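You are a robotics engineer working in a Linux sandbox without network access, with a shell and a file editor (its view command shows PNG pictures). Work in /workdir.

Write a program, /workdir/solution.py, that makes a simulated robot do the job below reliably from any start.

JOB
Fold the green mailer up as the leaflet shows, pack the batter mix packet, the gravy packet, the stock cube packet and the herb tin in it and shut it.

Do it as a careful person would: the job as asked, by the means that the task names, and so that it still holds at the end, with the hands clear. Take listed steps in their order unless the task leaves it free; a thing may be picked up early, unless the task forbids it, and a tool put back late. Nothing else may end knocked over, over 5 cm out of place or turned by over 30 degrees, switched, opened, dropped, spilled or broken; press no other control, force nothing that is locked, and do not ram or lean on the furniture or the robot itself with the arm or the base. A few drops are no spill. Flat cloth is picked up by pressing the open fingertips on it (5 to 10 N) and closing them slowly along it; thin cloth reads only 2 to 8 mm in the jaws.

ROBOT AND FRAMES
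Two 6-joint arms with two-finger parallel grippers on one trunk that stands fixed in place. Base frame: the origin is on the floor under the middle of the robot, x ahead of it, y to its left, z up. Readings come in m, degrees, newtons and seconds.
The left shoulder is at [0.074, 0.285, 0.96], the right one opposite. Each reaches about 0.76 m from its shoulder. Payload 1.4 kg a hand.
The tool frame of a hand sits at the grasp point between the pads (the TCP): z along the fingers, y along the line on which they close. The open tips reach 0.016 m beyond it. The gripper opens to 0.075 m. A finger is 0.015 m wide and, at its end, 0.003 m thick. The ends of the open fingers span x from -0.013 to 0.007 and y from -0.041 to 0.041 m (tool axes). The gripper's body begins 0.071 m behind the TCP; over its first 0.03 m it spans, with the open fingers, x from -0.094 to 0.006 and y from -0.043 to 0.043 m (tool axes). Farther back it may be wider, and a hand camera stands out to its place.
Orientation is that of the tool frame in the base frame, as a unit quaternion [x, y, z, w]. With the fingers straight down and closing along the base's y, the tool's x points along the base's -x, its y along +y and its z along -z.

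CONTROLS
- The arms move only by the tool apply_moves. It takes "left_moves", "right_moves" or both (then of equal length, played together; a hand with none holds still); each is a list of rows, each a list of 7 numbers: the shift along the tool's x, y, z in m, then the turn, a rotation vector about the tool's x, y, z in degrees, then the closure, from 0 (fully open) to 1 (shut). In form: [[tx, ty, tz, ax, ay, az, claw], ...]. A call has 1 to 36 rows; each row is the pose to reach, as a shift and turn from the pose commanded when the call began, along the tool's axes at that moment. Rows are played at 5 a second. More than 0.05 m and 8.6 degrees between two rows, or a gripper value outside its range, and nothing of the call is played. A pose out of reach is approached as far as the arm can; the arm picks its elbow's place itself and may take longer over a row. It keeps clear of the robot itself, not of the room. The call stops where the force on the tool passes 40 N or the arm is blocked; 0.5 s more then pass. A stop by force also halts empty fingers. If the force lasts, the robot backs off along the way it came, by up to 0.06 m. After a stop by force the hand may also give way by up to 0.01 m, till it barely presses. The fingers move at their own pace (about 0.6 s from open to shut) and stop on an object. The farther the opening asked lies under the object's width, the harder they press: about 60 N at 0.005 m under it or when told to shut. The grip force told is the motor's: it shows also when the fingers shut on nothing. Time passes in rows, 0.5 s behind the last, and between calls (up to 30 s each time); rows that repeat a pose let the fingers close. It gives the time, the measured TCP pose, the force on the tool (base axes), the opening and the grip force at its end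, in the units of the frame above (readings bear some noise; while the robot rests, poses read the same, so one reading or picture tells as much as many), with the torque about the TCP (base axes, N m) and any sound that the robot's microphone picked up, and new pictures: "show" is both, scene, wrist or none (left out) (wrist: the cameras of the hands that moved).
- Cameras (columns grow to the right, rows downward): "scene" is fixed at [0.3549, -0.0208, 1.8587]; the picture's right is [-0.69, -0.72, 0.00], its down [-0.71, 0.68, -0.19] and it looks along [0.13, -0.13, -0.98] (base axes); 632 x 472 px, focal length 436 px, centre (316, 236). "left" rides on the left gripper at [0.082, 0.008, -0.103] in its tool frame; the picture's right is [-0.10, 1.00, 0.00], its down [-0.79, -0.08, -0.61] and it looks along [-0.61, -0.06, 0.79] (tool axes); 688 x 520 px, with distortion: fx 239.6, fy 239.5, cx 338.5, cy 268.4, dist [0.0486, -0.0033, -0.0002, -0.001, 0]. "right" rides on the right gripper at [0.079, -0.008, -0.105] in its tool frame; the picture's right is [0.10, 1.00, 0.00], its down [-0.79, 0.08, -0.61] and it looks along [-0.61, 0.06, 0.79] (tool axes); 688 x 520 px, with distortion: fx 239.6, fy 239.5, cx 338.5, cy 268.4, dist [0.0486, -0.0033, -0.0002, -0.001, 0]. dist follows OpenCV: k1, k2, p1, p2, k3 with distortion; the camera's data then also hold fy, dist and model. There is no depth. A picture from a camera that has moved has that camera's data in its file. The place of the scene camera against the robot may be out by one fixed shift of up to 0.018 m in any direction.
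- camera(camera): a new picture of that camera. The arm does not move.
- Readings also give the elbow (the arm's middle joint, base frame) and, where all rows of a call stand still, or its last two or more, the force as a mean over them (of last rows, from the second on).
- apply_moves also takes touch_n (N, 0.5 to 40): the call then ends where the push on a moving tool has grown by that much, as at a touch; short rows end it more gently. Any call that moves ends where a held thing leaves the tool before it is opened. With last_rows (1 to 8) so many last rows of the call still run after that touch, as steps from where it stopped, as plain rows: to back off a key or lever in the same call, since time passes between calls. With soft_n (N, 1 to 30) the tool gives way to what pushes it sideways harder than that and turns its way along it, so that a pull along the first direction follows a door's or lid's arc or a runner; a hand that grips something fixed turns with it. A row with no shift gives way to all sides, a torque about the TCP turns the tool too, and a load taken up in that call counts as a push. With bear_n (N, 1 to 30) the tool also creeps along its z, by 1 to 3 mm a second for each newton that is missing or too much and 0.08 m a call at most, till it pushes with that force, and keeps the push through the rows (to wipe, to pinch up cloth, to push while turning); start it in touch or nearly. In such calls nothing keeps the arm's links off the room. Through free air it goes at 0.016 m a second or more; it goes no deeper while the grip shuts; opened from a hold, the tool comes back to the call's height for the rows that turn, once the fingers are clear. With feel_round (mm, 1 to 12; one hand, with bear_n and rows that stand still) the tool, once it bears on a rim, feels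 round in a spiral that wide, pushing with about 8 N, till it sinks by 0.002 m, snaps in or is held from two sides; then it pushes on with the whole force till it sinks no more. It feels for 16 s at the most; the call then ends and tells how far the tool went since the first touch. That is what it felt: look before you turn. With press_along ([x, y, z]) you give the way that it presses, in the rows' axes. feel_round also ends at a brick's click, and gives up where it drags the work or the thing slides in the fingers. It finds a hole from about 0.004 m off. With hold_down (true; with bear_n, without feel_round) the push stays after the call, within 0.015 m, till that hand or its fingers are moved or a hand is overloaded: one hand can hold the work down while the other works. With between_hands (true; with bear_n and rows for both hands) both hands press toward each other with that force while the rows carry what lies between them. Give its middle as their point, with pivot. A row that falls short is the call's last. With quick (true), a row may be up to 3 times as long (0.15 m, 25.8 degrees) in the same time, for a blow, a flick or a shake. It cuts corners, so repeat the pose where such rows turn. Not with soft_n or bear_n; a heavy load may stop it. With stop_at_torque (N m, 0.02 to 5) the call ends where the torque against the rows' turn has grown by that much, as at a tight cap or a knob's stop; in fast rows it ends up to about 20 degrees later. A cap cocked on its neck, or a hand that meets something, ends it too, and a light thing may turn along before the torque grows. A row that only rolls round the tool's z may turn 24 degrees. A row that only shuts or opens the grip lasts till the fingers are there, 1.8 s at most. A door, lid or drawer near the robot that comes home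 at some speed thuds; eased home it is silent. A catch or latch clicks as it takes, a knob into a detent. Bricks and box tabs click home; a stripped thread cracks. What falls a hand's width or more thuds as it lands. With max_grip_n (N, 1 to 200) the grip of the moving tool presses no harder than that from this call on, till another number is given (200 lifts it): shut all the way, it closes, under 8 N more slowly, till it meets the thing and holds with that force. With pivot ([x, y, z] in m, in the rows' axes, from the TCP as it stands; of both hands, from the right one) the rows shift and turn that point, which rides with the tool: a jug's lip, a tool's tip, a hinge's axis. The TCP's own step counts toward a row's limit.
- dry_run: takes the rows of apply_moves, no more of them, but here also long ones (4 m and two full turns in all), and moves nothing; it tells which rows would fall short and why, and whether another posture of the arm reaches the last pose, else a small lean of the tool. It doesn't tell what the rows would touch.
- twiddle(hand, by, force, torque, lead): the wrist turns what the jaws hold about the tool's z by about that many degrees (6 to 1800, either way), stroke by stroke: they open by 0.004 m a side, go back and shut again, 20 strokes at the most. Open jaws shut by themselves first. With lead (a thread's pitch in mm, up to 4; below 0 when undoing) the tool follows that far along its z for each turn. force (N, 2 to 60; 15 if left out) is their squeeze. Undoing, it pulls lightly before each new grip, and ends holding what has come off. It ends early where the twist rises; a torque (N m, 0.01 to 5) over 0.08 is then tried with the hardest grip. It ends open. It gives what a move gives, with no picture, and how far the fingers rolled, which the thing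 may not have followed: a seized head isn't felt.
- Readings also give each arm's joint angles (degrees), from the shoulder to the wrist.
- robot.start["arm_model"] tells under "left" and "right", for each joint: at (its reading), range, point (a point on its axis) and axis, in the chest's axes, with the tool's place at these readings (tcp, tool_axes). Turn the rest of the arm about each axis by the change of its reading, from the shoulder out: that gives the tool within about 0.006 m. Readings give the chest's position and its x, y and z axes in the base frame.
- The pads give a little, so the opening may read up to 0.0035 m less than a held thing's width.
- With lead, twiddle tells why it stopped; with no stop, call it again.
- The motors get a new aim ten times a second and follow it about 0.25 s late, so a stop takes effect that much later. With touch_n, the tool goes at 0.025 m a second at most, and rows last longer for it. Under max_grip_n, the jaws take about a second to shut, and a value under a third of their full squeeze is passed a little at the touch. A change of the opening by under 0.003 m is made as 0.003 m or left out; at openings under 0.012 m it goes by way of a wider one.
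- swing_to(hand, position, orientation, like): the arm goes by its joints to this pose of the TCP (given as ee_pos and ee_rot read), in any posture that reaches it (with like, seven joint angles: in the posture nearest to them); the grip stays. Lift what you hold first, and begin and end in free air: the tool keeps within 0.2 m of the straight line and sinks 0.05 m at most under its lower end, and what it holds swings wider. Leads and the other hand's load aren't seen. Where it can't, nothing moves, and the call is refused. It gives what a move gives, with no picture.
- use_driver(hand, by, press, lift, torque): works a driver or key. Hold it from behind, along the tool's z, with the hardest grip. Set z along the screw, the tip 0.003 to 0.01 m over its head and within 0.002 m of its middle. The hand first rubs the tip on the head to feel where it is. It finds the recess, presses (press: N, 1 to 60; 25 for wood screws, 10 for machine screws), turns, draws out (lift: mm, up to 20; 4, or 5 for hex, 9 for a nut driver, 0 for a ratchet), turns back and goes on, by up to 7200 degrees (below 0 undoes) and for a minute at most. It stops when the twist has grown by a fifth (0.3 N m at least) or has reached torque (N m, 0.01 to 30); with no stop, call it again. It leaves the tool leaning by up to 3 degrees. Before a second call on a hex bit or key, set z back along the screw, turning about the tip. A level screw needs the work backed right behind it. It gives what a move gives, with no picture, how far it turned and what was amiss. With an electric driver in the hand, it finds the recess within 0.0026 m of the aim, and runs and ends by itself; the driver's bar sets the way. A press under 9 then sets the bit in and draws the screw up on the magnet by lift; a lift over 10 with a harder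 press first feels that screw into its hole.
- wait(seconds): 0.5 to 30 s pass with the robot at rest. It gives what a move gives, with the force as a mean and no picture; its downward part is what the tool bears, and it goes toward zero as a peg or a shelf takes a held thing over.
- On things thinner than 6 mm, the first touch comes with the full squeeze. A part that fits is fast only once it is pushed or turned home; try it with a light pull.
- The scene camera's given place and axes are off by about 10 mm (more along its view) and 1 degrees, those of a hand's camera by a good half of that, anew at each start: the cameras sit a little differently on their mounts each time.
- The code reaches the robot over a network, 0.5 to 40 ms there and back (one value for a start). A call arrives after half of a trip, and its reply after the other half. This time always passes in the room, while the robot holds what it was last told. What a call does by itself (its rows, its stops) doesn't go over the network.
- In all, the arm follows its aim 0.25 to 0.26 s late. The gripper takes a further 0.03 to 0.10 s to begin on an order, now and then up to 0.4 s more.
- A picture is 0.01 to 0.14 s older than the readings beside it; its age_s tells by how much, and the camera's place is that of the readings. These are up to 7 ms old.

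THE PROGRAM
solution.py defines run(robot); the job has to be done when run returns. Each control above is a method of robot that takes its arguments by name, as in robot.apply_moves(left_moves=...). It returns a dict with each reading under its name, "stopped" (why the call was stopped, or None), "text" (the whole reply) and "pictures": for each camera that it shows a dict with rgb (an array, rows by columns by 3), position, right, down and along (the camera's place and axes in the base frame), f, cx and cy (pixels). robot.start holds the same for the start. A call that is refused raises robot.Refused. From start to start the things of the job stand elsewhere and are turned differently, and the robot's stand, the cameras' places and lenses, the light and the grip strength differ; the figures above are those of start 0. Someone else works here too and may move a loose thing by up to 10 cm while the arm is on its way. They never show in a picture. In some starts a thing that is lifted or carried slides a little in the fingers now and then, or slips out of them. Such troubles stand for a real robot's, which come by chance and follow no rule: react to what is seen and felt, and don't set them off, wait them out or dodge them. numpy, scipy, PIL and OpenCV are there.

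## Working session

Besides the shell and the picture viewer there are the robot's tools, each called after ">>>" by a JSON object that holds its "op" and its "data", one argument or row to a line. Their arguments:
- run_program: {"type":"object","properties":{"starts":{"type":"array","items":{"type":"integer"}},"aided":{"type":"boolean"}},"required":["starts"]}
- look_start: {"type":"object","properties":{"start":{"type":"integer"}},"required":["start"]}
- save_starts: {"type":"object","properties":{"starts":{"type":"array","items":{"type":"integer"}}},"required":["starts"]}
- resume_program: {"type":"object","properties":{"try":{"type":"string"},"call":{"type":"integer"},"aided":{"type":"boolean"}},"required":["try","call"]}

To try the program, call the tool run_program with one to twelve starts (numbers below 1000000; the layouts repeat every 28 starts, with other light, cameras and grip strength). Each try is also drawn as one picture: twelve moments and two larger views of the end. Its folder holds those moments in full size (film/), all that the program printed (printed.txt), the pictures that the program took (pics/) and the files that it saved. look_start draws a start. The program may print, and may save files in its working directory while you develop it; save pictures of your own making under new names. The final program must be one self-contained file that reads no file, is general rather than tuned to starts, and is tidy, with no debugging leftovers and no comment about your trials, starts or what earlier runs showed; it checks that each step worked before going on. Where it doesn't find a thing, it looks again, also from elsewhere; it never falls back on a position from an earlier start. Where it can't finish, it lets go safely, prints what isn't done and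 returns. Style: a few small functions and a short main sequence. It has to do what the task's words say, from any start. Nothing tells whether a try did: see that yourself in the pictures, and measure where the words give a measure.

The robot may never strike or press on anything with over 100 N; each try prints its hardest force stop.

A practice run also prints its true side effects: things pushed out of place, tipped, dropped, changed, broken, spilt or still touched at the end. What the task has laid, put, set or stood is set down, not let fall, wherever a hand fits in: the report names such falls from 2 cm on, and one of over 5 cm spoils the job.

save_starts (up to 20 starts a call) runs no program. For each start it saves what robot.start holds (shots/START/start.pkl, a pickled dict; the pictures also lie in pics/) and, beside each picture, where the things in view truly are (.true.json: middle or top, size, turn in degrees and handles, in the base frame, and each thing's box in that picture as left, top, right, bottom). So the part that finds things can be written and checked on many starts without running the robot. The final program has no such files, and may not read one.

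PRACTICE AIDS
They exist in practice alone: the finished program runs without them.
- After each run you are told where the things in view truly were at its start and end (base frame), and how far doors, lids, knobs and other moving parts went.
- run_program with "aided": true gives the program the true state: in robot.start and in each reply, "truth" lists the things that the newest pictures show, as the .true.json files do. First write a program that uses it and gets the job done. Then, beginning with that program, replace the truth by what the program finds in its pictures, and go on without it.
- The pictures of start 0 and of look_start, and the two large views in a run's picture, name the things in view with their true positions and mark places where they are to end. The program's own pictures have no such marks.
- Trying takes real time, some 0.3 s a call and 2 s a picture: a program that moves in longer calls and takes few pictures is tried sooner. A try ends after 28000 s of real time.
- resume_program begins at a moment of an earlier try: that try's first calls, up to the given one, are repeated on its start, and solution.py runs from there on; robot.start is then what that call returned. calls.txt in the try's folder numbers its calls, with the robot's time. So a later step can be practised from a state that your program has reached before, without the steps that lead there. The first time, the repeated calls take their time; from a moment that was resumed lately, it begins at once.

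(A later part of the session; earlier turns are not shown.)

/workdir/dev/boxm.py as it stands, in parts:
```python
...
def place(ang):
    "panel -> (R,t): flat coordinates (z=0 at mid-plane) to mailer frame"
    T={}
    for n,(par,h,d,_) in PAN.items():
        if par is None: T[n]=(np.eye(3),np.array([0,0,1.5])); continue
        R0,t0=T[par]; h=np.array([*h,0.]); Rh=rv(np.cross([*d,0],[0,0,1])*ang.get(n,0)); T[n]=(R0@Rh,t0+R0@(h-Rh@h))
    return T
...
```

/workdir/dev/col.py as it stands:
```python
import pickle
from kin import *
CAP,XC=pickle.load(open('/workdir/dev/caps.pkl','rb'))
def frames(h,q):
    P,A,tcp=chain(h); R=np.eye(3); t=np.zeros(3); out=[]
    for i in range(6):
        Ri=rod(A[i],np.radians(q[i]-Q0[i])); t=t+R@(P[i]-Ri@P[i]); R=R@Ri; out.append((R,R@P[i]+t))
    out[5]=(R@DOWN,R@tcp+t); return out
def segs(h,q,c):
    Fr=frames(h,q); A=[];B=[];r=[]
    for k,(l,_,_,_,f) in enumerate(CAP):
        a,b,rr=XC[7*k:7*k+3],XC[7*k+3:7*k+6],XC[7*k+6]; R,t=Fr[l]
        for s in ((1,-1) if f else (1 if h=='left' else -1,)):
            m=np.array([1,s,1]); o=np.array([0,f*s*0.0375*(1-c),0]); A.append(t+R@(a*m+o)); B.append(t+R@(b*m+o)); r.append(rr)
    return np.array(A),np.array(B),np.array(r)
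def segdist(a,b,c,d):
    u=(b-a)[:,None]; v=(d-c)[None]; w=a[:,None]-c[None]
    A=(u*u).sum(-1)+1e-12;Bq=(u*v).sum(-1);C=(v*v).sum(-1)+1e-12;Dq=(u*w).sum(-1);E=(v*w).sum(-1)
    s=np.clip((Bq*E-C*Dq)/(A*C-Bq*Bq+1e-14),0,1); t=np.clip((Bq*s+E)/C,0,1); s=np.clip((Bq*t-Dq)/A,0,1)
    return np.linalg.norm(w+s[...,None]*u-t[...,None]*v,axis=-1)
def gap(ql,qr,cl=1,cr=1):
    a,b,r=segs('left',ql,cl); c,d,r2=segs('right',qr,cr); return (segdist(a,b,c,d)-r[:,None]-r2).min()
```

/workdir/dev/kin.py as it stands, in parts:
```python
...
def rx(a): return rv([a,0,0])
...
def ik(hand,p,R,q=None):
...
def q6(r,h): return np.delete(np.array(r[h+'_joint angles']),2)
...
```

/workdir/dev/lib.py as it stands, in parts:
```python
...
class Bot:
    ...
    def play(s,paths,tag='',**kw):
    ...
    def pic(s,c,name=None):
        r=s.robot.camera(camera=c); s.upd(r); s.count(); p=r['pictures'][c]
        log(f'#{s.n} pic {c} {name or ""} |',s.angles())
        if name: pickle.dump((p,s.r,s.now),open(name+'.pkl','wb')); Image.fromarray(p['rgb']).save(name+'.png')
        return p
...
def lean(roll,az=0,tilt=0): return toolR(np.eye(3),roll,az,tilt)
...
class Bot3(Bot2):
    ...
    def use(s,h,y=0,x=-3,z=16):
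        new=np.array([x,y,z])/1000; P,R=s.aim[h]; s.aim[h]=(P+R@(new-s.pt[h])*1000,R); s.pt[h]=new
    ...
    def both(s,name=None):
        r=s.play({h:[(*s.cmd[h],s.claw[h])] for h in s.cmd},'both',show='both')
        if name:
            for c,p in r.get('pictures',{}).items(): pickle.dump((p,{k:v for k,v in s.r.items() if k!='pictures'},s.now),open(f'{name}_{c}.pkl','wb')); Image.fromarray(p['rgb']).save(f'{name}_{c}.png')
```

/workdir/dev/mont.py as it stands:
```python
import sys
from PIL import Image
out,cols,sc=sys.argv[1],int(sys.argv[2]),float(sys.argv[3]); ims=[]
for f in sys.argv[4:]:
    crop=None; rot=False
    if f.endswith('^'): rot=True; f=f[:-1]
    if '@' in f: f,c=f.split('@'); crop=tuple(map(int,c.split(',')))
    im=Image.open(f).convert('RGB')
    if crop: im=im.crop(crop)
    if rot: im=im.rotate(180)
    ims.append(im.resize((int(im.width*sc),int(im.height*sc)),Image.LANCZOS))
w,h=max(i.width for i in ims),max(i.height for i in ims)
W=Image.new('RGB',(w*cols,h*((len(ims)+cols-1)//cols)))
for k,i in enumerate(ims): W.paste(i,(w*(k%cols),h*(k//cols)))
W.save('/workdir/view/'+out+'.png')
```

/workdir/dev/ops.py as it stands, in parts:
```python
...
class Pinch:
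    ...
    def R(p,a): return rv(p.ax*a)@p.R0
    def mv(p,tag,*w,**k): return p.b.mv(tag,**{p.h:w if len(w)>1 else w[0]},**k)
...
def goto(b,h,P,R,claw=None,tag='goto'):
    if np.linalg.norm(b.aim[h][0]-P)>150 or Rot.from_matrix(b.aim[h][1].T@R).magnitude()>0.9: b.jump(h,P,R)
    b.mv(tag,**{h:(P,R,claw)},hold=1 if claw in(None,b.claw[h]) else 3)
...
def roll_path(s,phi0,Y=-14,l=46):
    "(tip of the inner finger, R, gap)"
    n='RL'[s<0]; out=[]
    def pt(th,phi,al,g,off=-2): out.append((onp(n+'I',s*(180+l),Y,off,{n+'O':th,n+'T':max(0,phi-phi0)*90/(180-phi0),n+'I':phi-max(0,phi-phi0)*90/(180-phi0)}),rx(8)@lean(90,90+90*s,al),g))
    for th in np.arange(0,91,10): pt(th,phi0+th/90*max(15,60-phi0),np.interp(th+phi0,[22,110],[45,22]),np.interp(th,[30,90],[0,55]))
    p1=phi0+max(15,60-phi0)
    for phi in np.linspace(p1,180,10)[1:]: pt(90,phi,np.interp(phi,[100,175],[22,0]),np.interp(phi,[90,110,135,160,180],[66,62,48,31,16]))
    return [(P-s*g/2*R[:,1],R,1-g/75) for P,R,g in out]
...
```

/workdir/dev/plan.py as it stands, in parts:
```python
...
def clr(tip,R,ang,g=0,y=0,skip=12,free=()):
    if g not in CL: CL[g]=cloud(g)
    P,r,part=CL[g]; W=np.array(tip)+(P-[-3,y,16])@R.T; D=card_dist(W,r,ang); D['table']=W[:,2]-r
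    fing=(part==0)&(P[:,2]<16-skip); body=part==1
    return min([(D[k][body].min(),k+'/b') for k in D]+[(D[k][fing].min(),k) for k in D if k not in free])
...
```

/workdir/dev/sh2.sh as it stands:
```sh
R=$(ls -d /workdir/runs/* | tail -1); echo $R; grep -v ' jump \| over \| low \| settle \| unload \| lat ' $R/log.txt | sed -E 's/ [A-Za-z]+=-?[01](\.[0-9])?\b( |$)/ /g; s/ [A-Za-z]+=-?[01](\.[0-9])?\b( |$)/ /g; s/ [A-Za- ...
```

```bash
cd /workdir; bash dev/sh2.sh | sed 's/ L[A-Za-z]*=[-0-9.]*//g' | cut -c1-260
```

```text
/workdir/runs/055_start21
#348 z | r(101 -31.6 78.6) e(-2 4 5) F(0 -2 3) g15 | M(0 2 1 y1 t0) B=89.2 RFe=89.9 RO=90.3 RT=52.7 RI=120.3  
#349 grip7 | r(103 -31.5 77.8) e(0 4 4) F(0 0 3) g9 | M(0 2 1 y1 t0) RFe=90 RO=90.4 RT=59.6 RI=120  
#350 N6 | r(102 -33.8 76.6) e(-1 2 3) F(0 0 7) g9 | M(0 2 1 y1 t0) RFe=90 RO=90.4 RT=59.9 RI=119.6  
#351 N10 | r(102 -34.6 75.5) e(-1 1 2) F(1 0 11) g9 | M(0 2 1 y1 t0) RFe=90 RO=90.4 RT=60.3 RI=119.3  
#352 N14 | r(102 -35.1 74.6) e(-1 1 1) F(1 -1 15) g9 | M(0 2 1 y1 t0) RFe=90 RO=90.4 RT=60.6 RI=119  
#353 N18 | r(102 -36.3 73.2) e(-1 0 -1) F(-1 -1 20) g9 | M(0 2 1 y1 t0) RFe=90 RO=90.4 RT=61 RI=118.6  
#354 N22 | r(104 -37.0 71.3) e(1 -1 -3) F(0 -1 23) g9 | M(0 2 1 y1 t0) RFe=90 RO=90.3 RT=61.6 RI=118.1  
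#355 N26 | r(105 -39.4 65.5) e(2 -4 -8) F(0 0 25) g9 | M(0 2 1 y1 t0) RFe=89.9 RO=90.3 RT=62.7 RI=117  
#356 N30 | r(105 -40.0 64.5) e(2 -4 -10) F(-1 0 29) g9 | M(0 2 1 y1 t0) RFe=89.9 RO=90.2 RT=63.4 RI=116.3  
#357 grip20 | r(105 -40.1 64.4) e(2 -4 -10) F(1 0 30) g9 | M(0 2 1 y1 t0) RFe=89.9 RO=90.3 RT=63.8 RI=116  
#358 wait | l(-106 24.0 28.6) e(-5 1 -2) F(-1 1 5) g2 | r(105 -40.1 64.4) e(2 -4 -10) F(1 -1 29) g9 | M(0 2 1 y1 t0) RFe=89.9 RO=90.3 RT=63.9 RI=115.9  
#360 open | r(101 -32.8 77.7) e(-2 3 4) F(1 -1 7) g12 | M(0 2 1 y1 t0) RFe=90 RO=90.4 RT=61.6 RI=115.3  
#361 up | r(101 -34.2 79.7) e(-2 2 -6) F(-1 3 0) g15 | M(0 2 1 y1 t0) B=89.2 RFe=89.6 RO=89.9 RT=59.8 RI=114.6  
#362 open0.5 | r(100 -34.3 80.3) e(-3 2 -6) F(-1 0 -1) g38 | M(0 2 1 y1 t0) B=89.2 RFe=89.4 RO=89.1 RT=54.4 RI=107.4  
#363 both | l(-106 23.9 28.6) e(-5 1 -2) F(-2 -2 11) g2 | r(100 -34.3 80.3) e(-3 2 -6) F(-3 0 0) g38 | M(0 2 1 y1 t0) B=89.2 RFe=89.4 RO=89.1 RT=54.4 RI=107.4  
```

```bash
cd /workdir; cat > solution.py <<'E'
import sys,time; sys.path.insert(0,'/workdir/dev')
from ops import *
@guard
def run(robot):
    b=Bot3(robot,'/workdir/runs/052_start21/st/312.pkl'); h='right'; W=roll_path(1,21.8)
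    b.pic('right','p0')
    for k in range(7,12):
        b.mv(f'roll{k}',step=12,turn=8,track=2,hold=0,verbose=True,right=W[k]); b.pic('right',f'p{k-6}'); b.pic('left',f'q{k-6}')
E
```

```text
(no output)
```

>>> {"op": "resume_program", "data": {
  "try": "052_start21",
  "call": 312,
  "aided": true
}}

```text
start 21: the program ran to its end; ended at 505 s after 16 calls; force stops 0; side effects: kit box left back ear is still touched; kit box right inner is still touched; kit box lid is still touched; kit box right dust is still touched; picture: runs/056_start21/film.png
truly, at the start (base frame, m): green mailer middle [0.414, 0.092, 0.741], turned -101.0 degrees; batter mix packet middle [0.533, -0.244, 0.755], turned -33.0 degrees; green mailer inside top [0.418, 0.091, 0.743], turned -101.0 degrees; gravy packet middle [0.489, -0.304, 0.754], turned -38.0 degrees; stock cube packet middle [0.445, -0.363, 0.753], turned -34.0 degrees; herb tin middle [0.401, -0.423, 0.754], turned -39.0 degrees; green mailer right front ear middle [0.291, -0.021, 0.741], turned to -0.0 degrees (shut 90.0, open 0.0); green mailer front wall middle [0.317, 0.112, 0.741], turned to 0.0 degrees (shut 90.0, open 0.0); green mailer right outer wall middle [0.386, -0.046, 0.741], turned to 0.0 degrees (shut 90.0, open 0.0); green mailer right wall top middle [0.378, -0.081, 0.741], turned to 0.0 degrees (shut 90.0, open 0.0); green mailer right inner wall middle [0.371, -0.116, 0.741], turned to 0.0 degrees (shut 90.0, open 0.0); green mailer right back ear middle [0.483, -0.06, 0.741], turned to 0.0 degrees (shut 90.0, open 0.0); small steel tray middle [0.469, -0.331, 0.746], turned -36.0 degrees; green mailer left front ear middle [0.345, 0.243, 0.741], turned to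 -0.0 degrees (shut 90.0, open 0.0); green mailer back wall middle [0.511, 0.072, 0.741], turned to -0.0 degrees (shut 90.0, open 0.0); green mailer left outer wall middle [0.442, 0.23, 0.741], turned to 0.0 degrees (shut 90.0, open 0.0)
truly, at the end (base frame, m): green mailer middle [0.387, 0.18, 0.742], turned -89.0 degrees; batter mix packet middle [0.533, -0.244, 0.755], turned -33.0 degrees; gravy packet middle [0.489, -0.304, 0.754], turned -38.0 degrees; stock cube packet middle [0.445, -0.363, 0.753], turned -34.0 degrees; herb tin middle [0.401, -0.423, 0.754], turned -39.0 degrees; green mailer left back ear middle [0.423, 0.284, 0.774], turned to 93.8 degrees (shut 90.0, open 0.0); green mailer right wall top middle [0.389, 0.072, 0.81], turned to 7.7 degrees (shut 90.0, open 0.0); green mailer right inner wall middle [0.389, 0.096, 0.835], turned to 40.6 degrees (shut 90.0, open 0.0); green mailer left outer wall middle [0.385, 0.321, 0.742], turned to 0.2 degrees (shut 90.0, open 0.0); green mailer left front ear middle [0.341, 0.283, 0.779], turned to 92.1 degrees (shut 90.0, open 0.0); green mailer right lid wing middle [0.468, 0.06, 0.872], turned to -3.8 degrees (shut 90.0, open 0.0); green mailer right outer wall middle [0.389, 0.072, 0.774], turned to 89.5 degrees (shut 90.0, open 0.0); green mailer right back ear middle [0.427, 0.076, 0.774], turned to 89.6 degrees (shut 90.0, open 0.0); green mailer left wall top middle [0.384, 0.357, 0.742], turned to -0.7 degrees (shut 90.0, open 0.0); green mailer right front ear middle [0.345, 0.074, 0.779], turned to 89.5 degrees (shut 90.0, open 0.0); green mailer left inner wall middle [0.384, 0.381, 0.766], turned to 50.9 degrees (shut 90.0, open 0.0)
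truly, parts that move: green mailer right front ear turns from 90 (shut) to 0 (open) degrees: -0 at the start, -0 to 89.5 on the way, 89.5 at the end; green mailer front wall turns from 90 (shut) to 0 (open) degrees: 0 at the start, 0 to 80.3 on the way, 80.3 at the end; green mailer right outer wall turns from 90 (shut) to 0 (open) degrees: 0 at the start, 0 to 89.5 on the way, 89.5 at the end; green mailer right wall top turns from 90 (shut) to 0 (open) degrees: 0 at the start, 0 to 10.4 on the way, 7.7 at the end; green mailer right inner wall turns from 90 (shut) to 0 (open) degrees: 0 at the start, 0 to 46.7 on the way, 40.6 at the end; green mailer right back ear turns from 90 (shut) to 0 (open) degrees: 0 at the start, 0 to 89.6 on the way, 89.6 at the end; green mailer left front ear turns from 90 (shut) to 0 (open) degrees: -0 at the start, -0 to 92.2 on the way, 92.1 at the end; green mailer back wall turns from 90 (shut) to 0 (open) degrees: -0 at the start, -0 to 87.7 on the way, 87.7 at the end
```

```bash
cd /workdir; bash dev/sh2.sh | grep -v pic | sed 's/ L[A-Za-z]*=[-0-9.]*//g' | cut -c1-260; R=$(ls -d runs/* | tail -1); python3 dev/mont.py a 3 .7 $R/p[0-5].png
```

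```text
/workdir/runs/056_start21
#314 roll7 | r(124 -10.8 105.6) e(-1 2 4) F(3 -1 1) g36 | M(-5 -6 2 y-4 t0) RFe=82.4 RBe=87.8 RO=64.7 RT=9.9 RI=45.3  
#317 roll8 | r(108 -9.3 104.5) e(0 3 8) F(5 -2 2) g46 | M(-5 -6 2 y-4 t0) RFe=85.7 RBe=88.3 RO=76 RT=9.5 RI=44.2  
#320 roll9 | r(101 7.4 100.1) e(9 20 13) F(9 -2 7) g54 | M(-10 2 2 y0 t0) RFe=87.1 RBe=88.8 RO=80.8 RT=8.9 RI=43.5  
#323 roll10 | r(99 12.4 95.1) e(7 25 20) F(13 1 11) g65 | M(-14 4 2 y1 t0) RFe=87.9 RBe=89.1 RO=83.7 RT=8.5 RI=42.6  
#326 roll11 | r(88 23.2 89.0) e(0 35 24) F(16 1 16) g65 | M(-18 5 2 y2 t0) RW=-3.6 RFe=89.3 RBe=89.5 RO=89 RT=7.9 RI=40.9  
```

View /workdir/view/a.png

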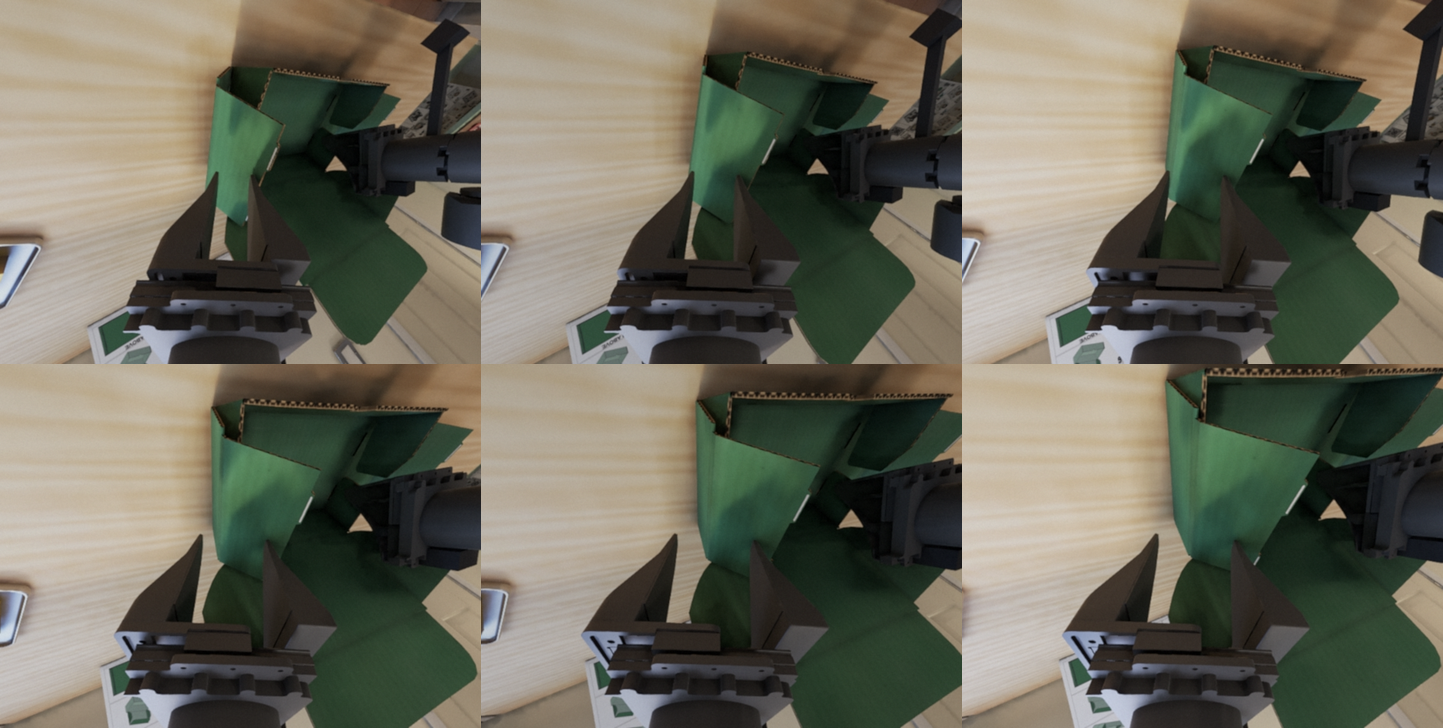

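```bash
cd /workdir; python3 - <<'E'
import pickle,sys
sys.path.insert(0,'dev')
from kin import *
from col import gap
for n in(312,314,317,320,323,326):
    r=pickle.load(open(f'runs/{"052" if n==312 else "056"}_start21/st/r{n}.pkl','rb')); s=pickle.load(open(f'runs/{"052" if n==312 else "056"}_start21/st/{n}.pkl','rb'))
    q=q6(r,'right'); qc=ik('right',*s['cmd']['right'],q)[0]
    print(n,q,'cmd-q',(qc-q).round(1),'I',s['I']['right'].round(1),'F',r['right_contact_force'],r['right_ft_torque'],'L',r['left_contact_force'],round(gap(q6(r,'left'),q,1,.3),3),r['right_elbow'])
E
python3 dev/mont.py a 2 1 runs/056_start21/q5.png runs/056_start21/film/11*.png
```

```text
312 [ 35.8  25.9 106.3  20.3  70.4  39.8] cmd-q [ 0.6  1.3 -0.9  0.4  0.7  1.4] I [ 0.1 -0.4 -0.5 -0.3 -0.2  0.8] F [-2.4, -2.6, 0.3] [0.02, -0.02, 0.03] L [-1.8, -0.9, 9.1] 0.139 [0.1701, -0.2209, 1.1971]
314 [ 38.4  28.8 101.2  23.4  73.3  42.3] cmd-q [ 0.8  1.3 -1.1  0.8  1.   1.1] I [ 0.1 -0.4 -0.5 -0.3 -0.2  0.8] F [-1.4, -3.0, 1.2] [0.06, -0.02, 0.04] L [-1.9, 0.3, 9.1] 0.121 [0.1749, -0.2091, 1.1909]
317 [41.  31.5 96.  26.6 76.8 44.4] cmd-q [ 1.   2.4 -1.4  0.9  0.9  0.9] I [ 0.3 -0.2 -0.4 -0.1  0.2  0.6] F [-2.2, -4.6, 2.2] [0.18, -0.17, -0.05] L [-1.5, 0.8, 8.7] 0.103 [0.1788, -0.1961, 1.1849]
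320 [41.5 35.4 89.6 30.  80.7 46.9] cmd-q [ 2.8  3.1 -0.  -0.  -0.7 -0.2] I [ 0.5  0.6 -0.7  0.1  0.1  0.4] F [-2.5, -9.4, 7.0] [0.72, -0.44, -0.46] L [-0.5, 3.5, 7.5] 0.098 [0.1889, -0.185, 1.175]
323 [41.8 36.  90.  28.1 82.1 47.4] cmd-q [ 3.9  4.4  2.6 -2.3 -3.2 -1.4] I [ 1.9  1.4  0.2 -0.5 -0.9 -0.4] F [0.3, -12.8, 11.1] [1.13, -0.62, -0.83] L [-1.9, 5.2, 9.4] 0.098 [0.1901, -0.1829, 1.174]
326 [41.9 37.  90.9 22.6 82.2 47.7] cmd-q [ 4.3  5.7  3.1  0.7 -5.2 -2.5] I [ 2.1  2.1  1.5 -1.3 -2.9 -1.5] F [1.2, -16.0, 15.6] [1.37, -0.83, -1.04] L [-3.3, 6.0, 9.8] 0.091 [0.193, -0.1809, 1.1711]
```

View /workdir/view/a.png

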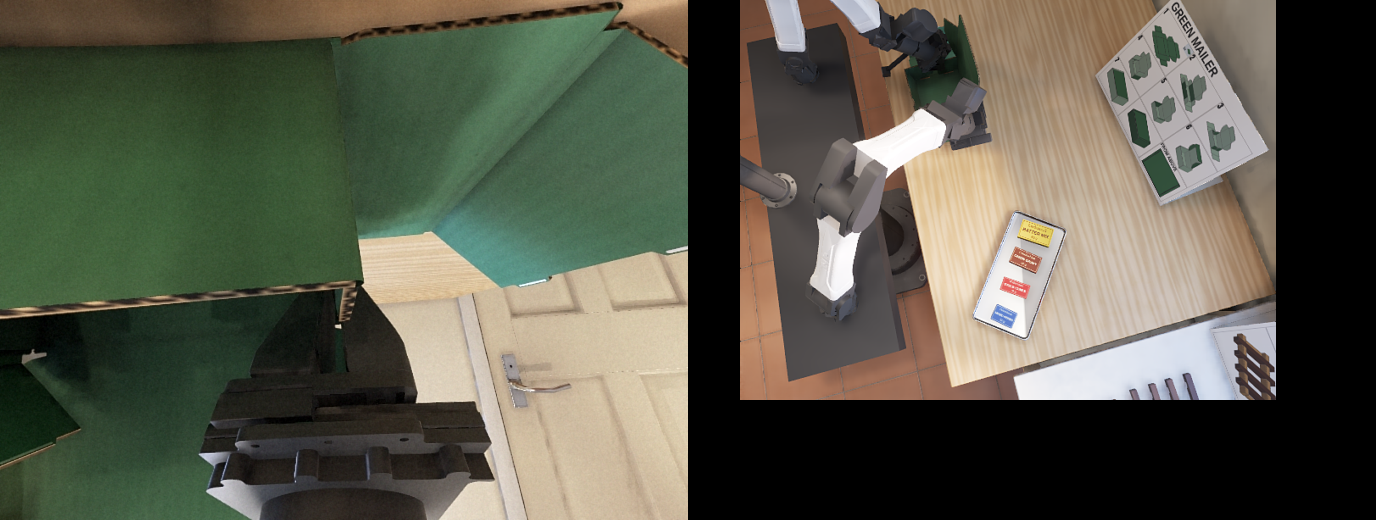

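```bash
cd /workdir; cat >> dev/ops.py <<'E'
def roll2(s,I0,Y=-10,beta=24,P=3,Q=2.5):
    n='RL'[s<0]; out=[]
    def pt(O,T,I,l,al,g,f=0):
        A={n+'O':O,n+'T':T,n+'I':I}; R,t=place(A)[n+'I']; Rt=rx(beta)@lean(90,90+90*s,al)
        out.append((R@[s*(180+l),Y,-2]+t-s*g/2*Rt[:,1],Rt,1-g/75,f*(R@[s*Q,0,P])))
    for O in np.arange(0,91,10): pt(O,O/9,I0+O/90*20,46-O/9,np.interp(O+I0,[22,110],[45,22]),np.interp(O,[30,90],[0,55]),np.interp(O,[0,90],[0,.4]))
    for T in np.arange(20,91,10): pt(90,T,I0+20,np.interp(T,[10,90],[36,54]),np.interp(T,[50,90],[22,12]),np.interp(T,[20,50,90],[60,68,56]),1)
    for I in np.linspace(I0+20,90,4)[1:]: pt(90,90,I,54,np.interp(I,[42,85],[12,0]),np.interp(I,[42,90],[56,14]),0)
    return out
E
cat > solution.py <<'E'
import sys,time; sys.path.insert(0,'/workdir/dev')
from ops import *
@guard
def run(robot):
    b=Bot3(robot,'/workdir/runs/051_start21/st/299.pkl'); h='right'; s=1
    b.mv('hold',fstep=3,left=(None,None,None,(1,0,-15)))
    W=roll2(1,22); P,R=W[0][:2]; b.use(h,0)
    P0=np.array([P[0]+s*30,P[1],max(8,P[2]-12)]); goto(b,h,P0+[0,0,100],R,1)
    b.mv('pre',**{h:(P0+[0,0,12],None,None)}); b.mv('low',step=6,track=2,**{h:[(P0,None,None),(P0-[s*25,0,0],None,None)]},max_grip_n=15)
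    for a,c in((1,5),(5,8),(8,10)): b.mv(f'up{c}',step=12,turn=8,track=2,hold=0,**{h:W[a:c]})
    for k in range(10,len(W)): b.mv(f'roll{k}',step=5,turn=8,track=3,hold=1,**{h:W[k]})
    b.play({h:[(*b.cmd[h],1)]*8},'squeeze',max_grip_n=25); b.both('s1')
    b.play({h:[(*b.cmd[h],.5)]*4},'open'); b.both('s2')
E
ANG=F=81,B=87,RI=22,LBe=88 python3 dev/mock.py 21 /workdir/runs/051_start21/st/r299.pkl; grep -A1 '!\|EXC' /tmp/mock/log.txt | cut -c1-100 | head -20
cat > /tmp/t2.py <<'E'
import sys; sys.path.insert(0,'/workdir/dev')
from plan import *
from ops import roll2
print([(round(c[0]),c[1]) for P,R,c,F in roll2(1,22) for c in [clr(P,R,dict(F=81,B=90,RFe=90,RBe=90,RO=90,RT=90,RI=90),g=round(75*(1-c)),free=('RO','RT','RI','RFe','RBe'))]])
E
python3 /tmp/t2.py
```

```text
mock done 33 calls 35 s
[(22, 'table'), (44, 'table'), (64, 'table'), (71, 'RW/b'), (64, 'RW/b'), (59, 'RW/b'), (53, 'RW/b'), (45, 'RW/b'), (36, 'Tuck/b'), (28, 'RW/b'), (22, 'RW/b'), (17, 'RW/b'), (15, 'RW/b'), (14, 'RW/b'), (15, 'RW/b'), (17, 'RW/b'), (19, 'RW/b'), (20, 'RW/b'), (24, 'RW/b'), (22, 'RT/b'), (20, 'RT/b')]
```

```bash
cd /workdir; cat solution.py; wc -l dev/*.py; ls runs | tail -5
```

```text
import sys,time; sys.path.insert(0,'/workdir/dev')
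from ops import *
@guard
def run(robot):
    b=Bot3(robot,'/workdir/runs/051_start21/st/299.pkl'); h='right'; s=1
    b.mv('hold',fstep=3,left=(None,None,None,(1,0,-15)))
    W=roll2(1,22); P,R=W[0][:2]; b.use(h,0)
    P0=np.array([P[0]+s*30,P[1],max(8,P[2]-12)]); goto(b,h,P0+[0,0,100],R,1)
    b.mv('pre',**{h:(P0+[0,0,12],None,None)}); b.mv('low',step=6,track=2,**{h:[(P0,None,None),(P0-[s*25,0,0],None,None)]},max_grip_n=15)
    for a,c in((1,5),(5,8),(8,10)): b.mv(f'up{c}',step=12,turn=8,track=2,hold=0,**{h:W[a:c]})
    for k in range(10,len(W)): b.mv(f'roll{k}',step=5,turn=8,track=3,hold=1,**{h:W[k]})
    b.play({h:[(*b.cmd[h],1)]*8},'squeeze',max_grip_n=25); b.both('s1')
    b.play({h:[(*b.cmd[h],.5)]*4},'open'); b.both('s2')
   59 dev/boxm.py
   19 dev/cam.py
   69 dev/capfit.py
   22 dev/col.py
   28 dev/errfit.py
   50 dev/fit0.py
   10 dev/jl.py
   46 dev/kin.py
  253 dev/lib.py
   41 dev/mock.py
   15 dev/mont.py
  162 dev/ops.py
  103 dev/plan.py
   17 dev/refine.py
  894 total
052_start21
053_start21
054_start21
055_start21
056_start21
```

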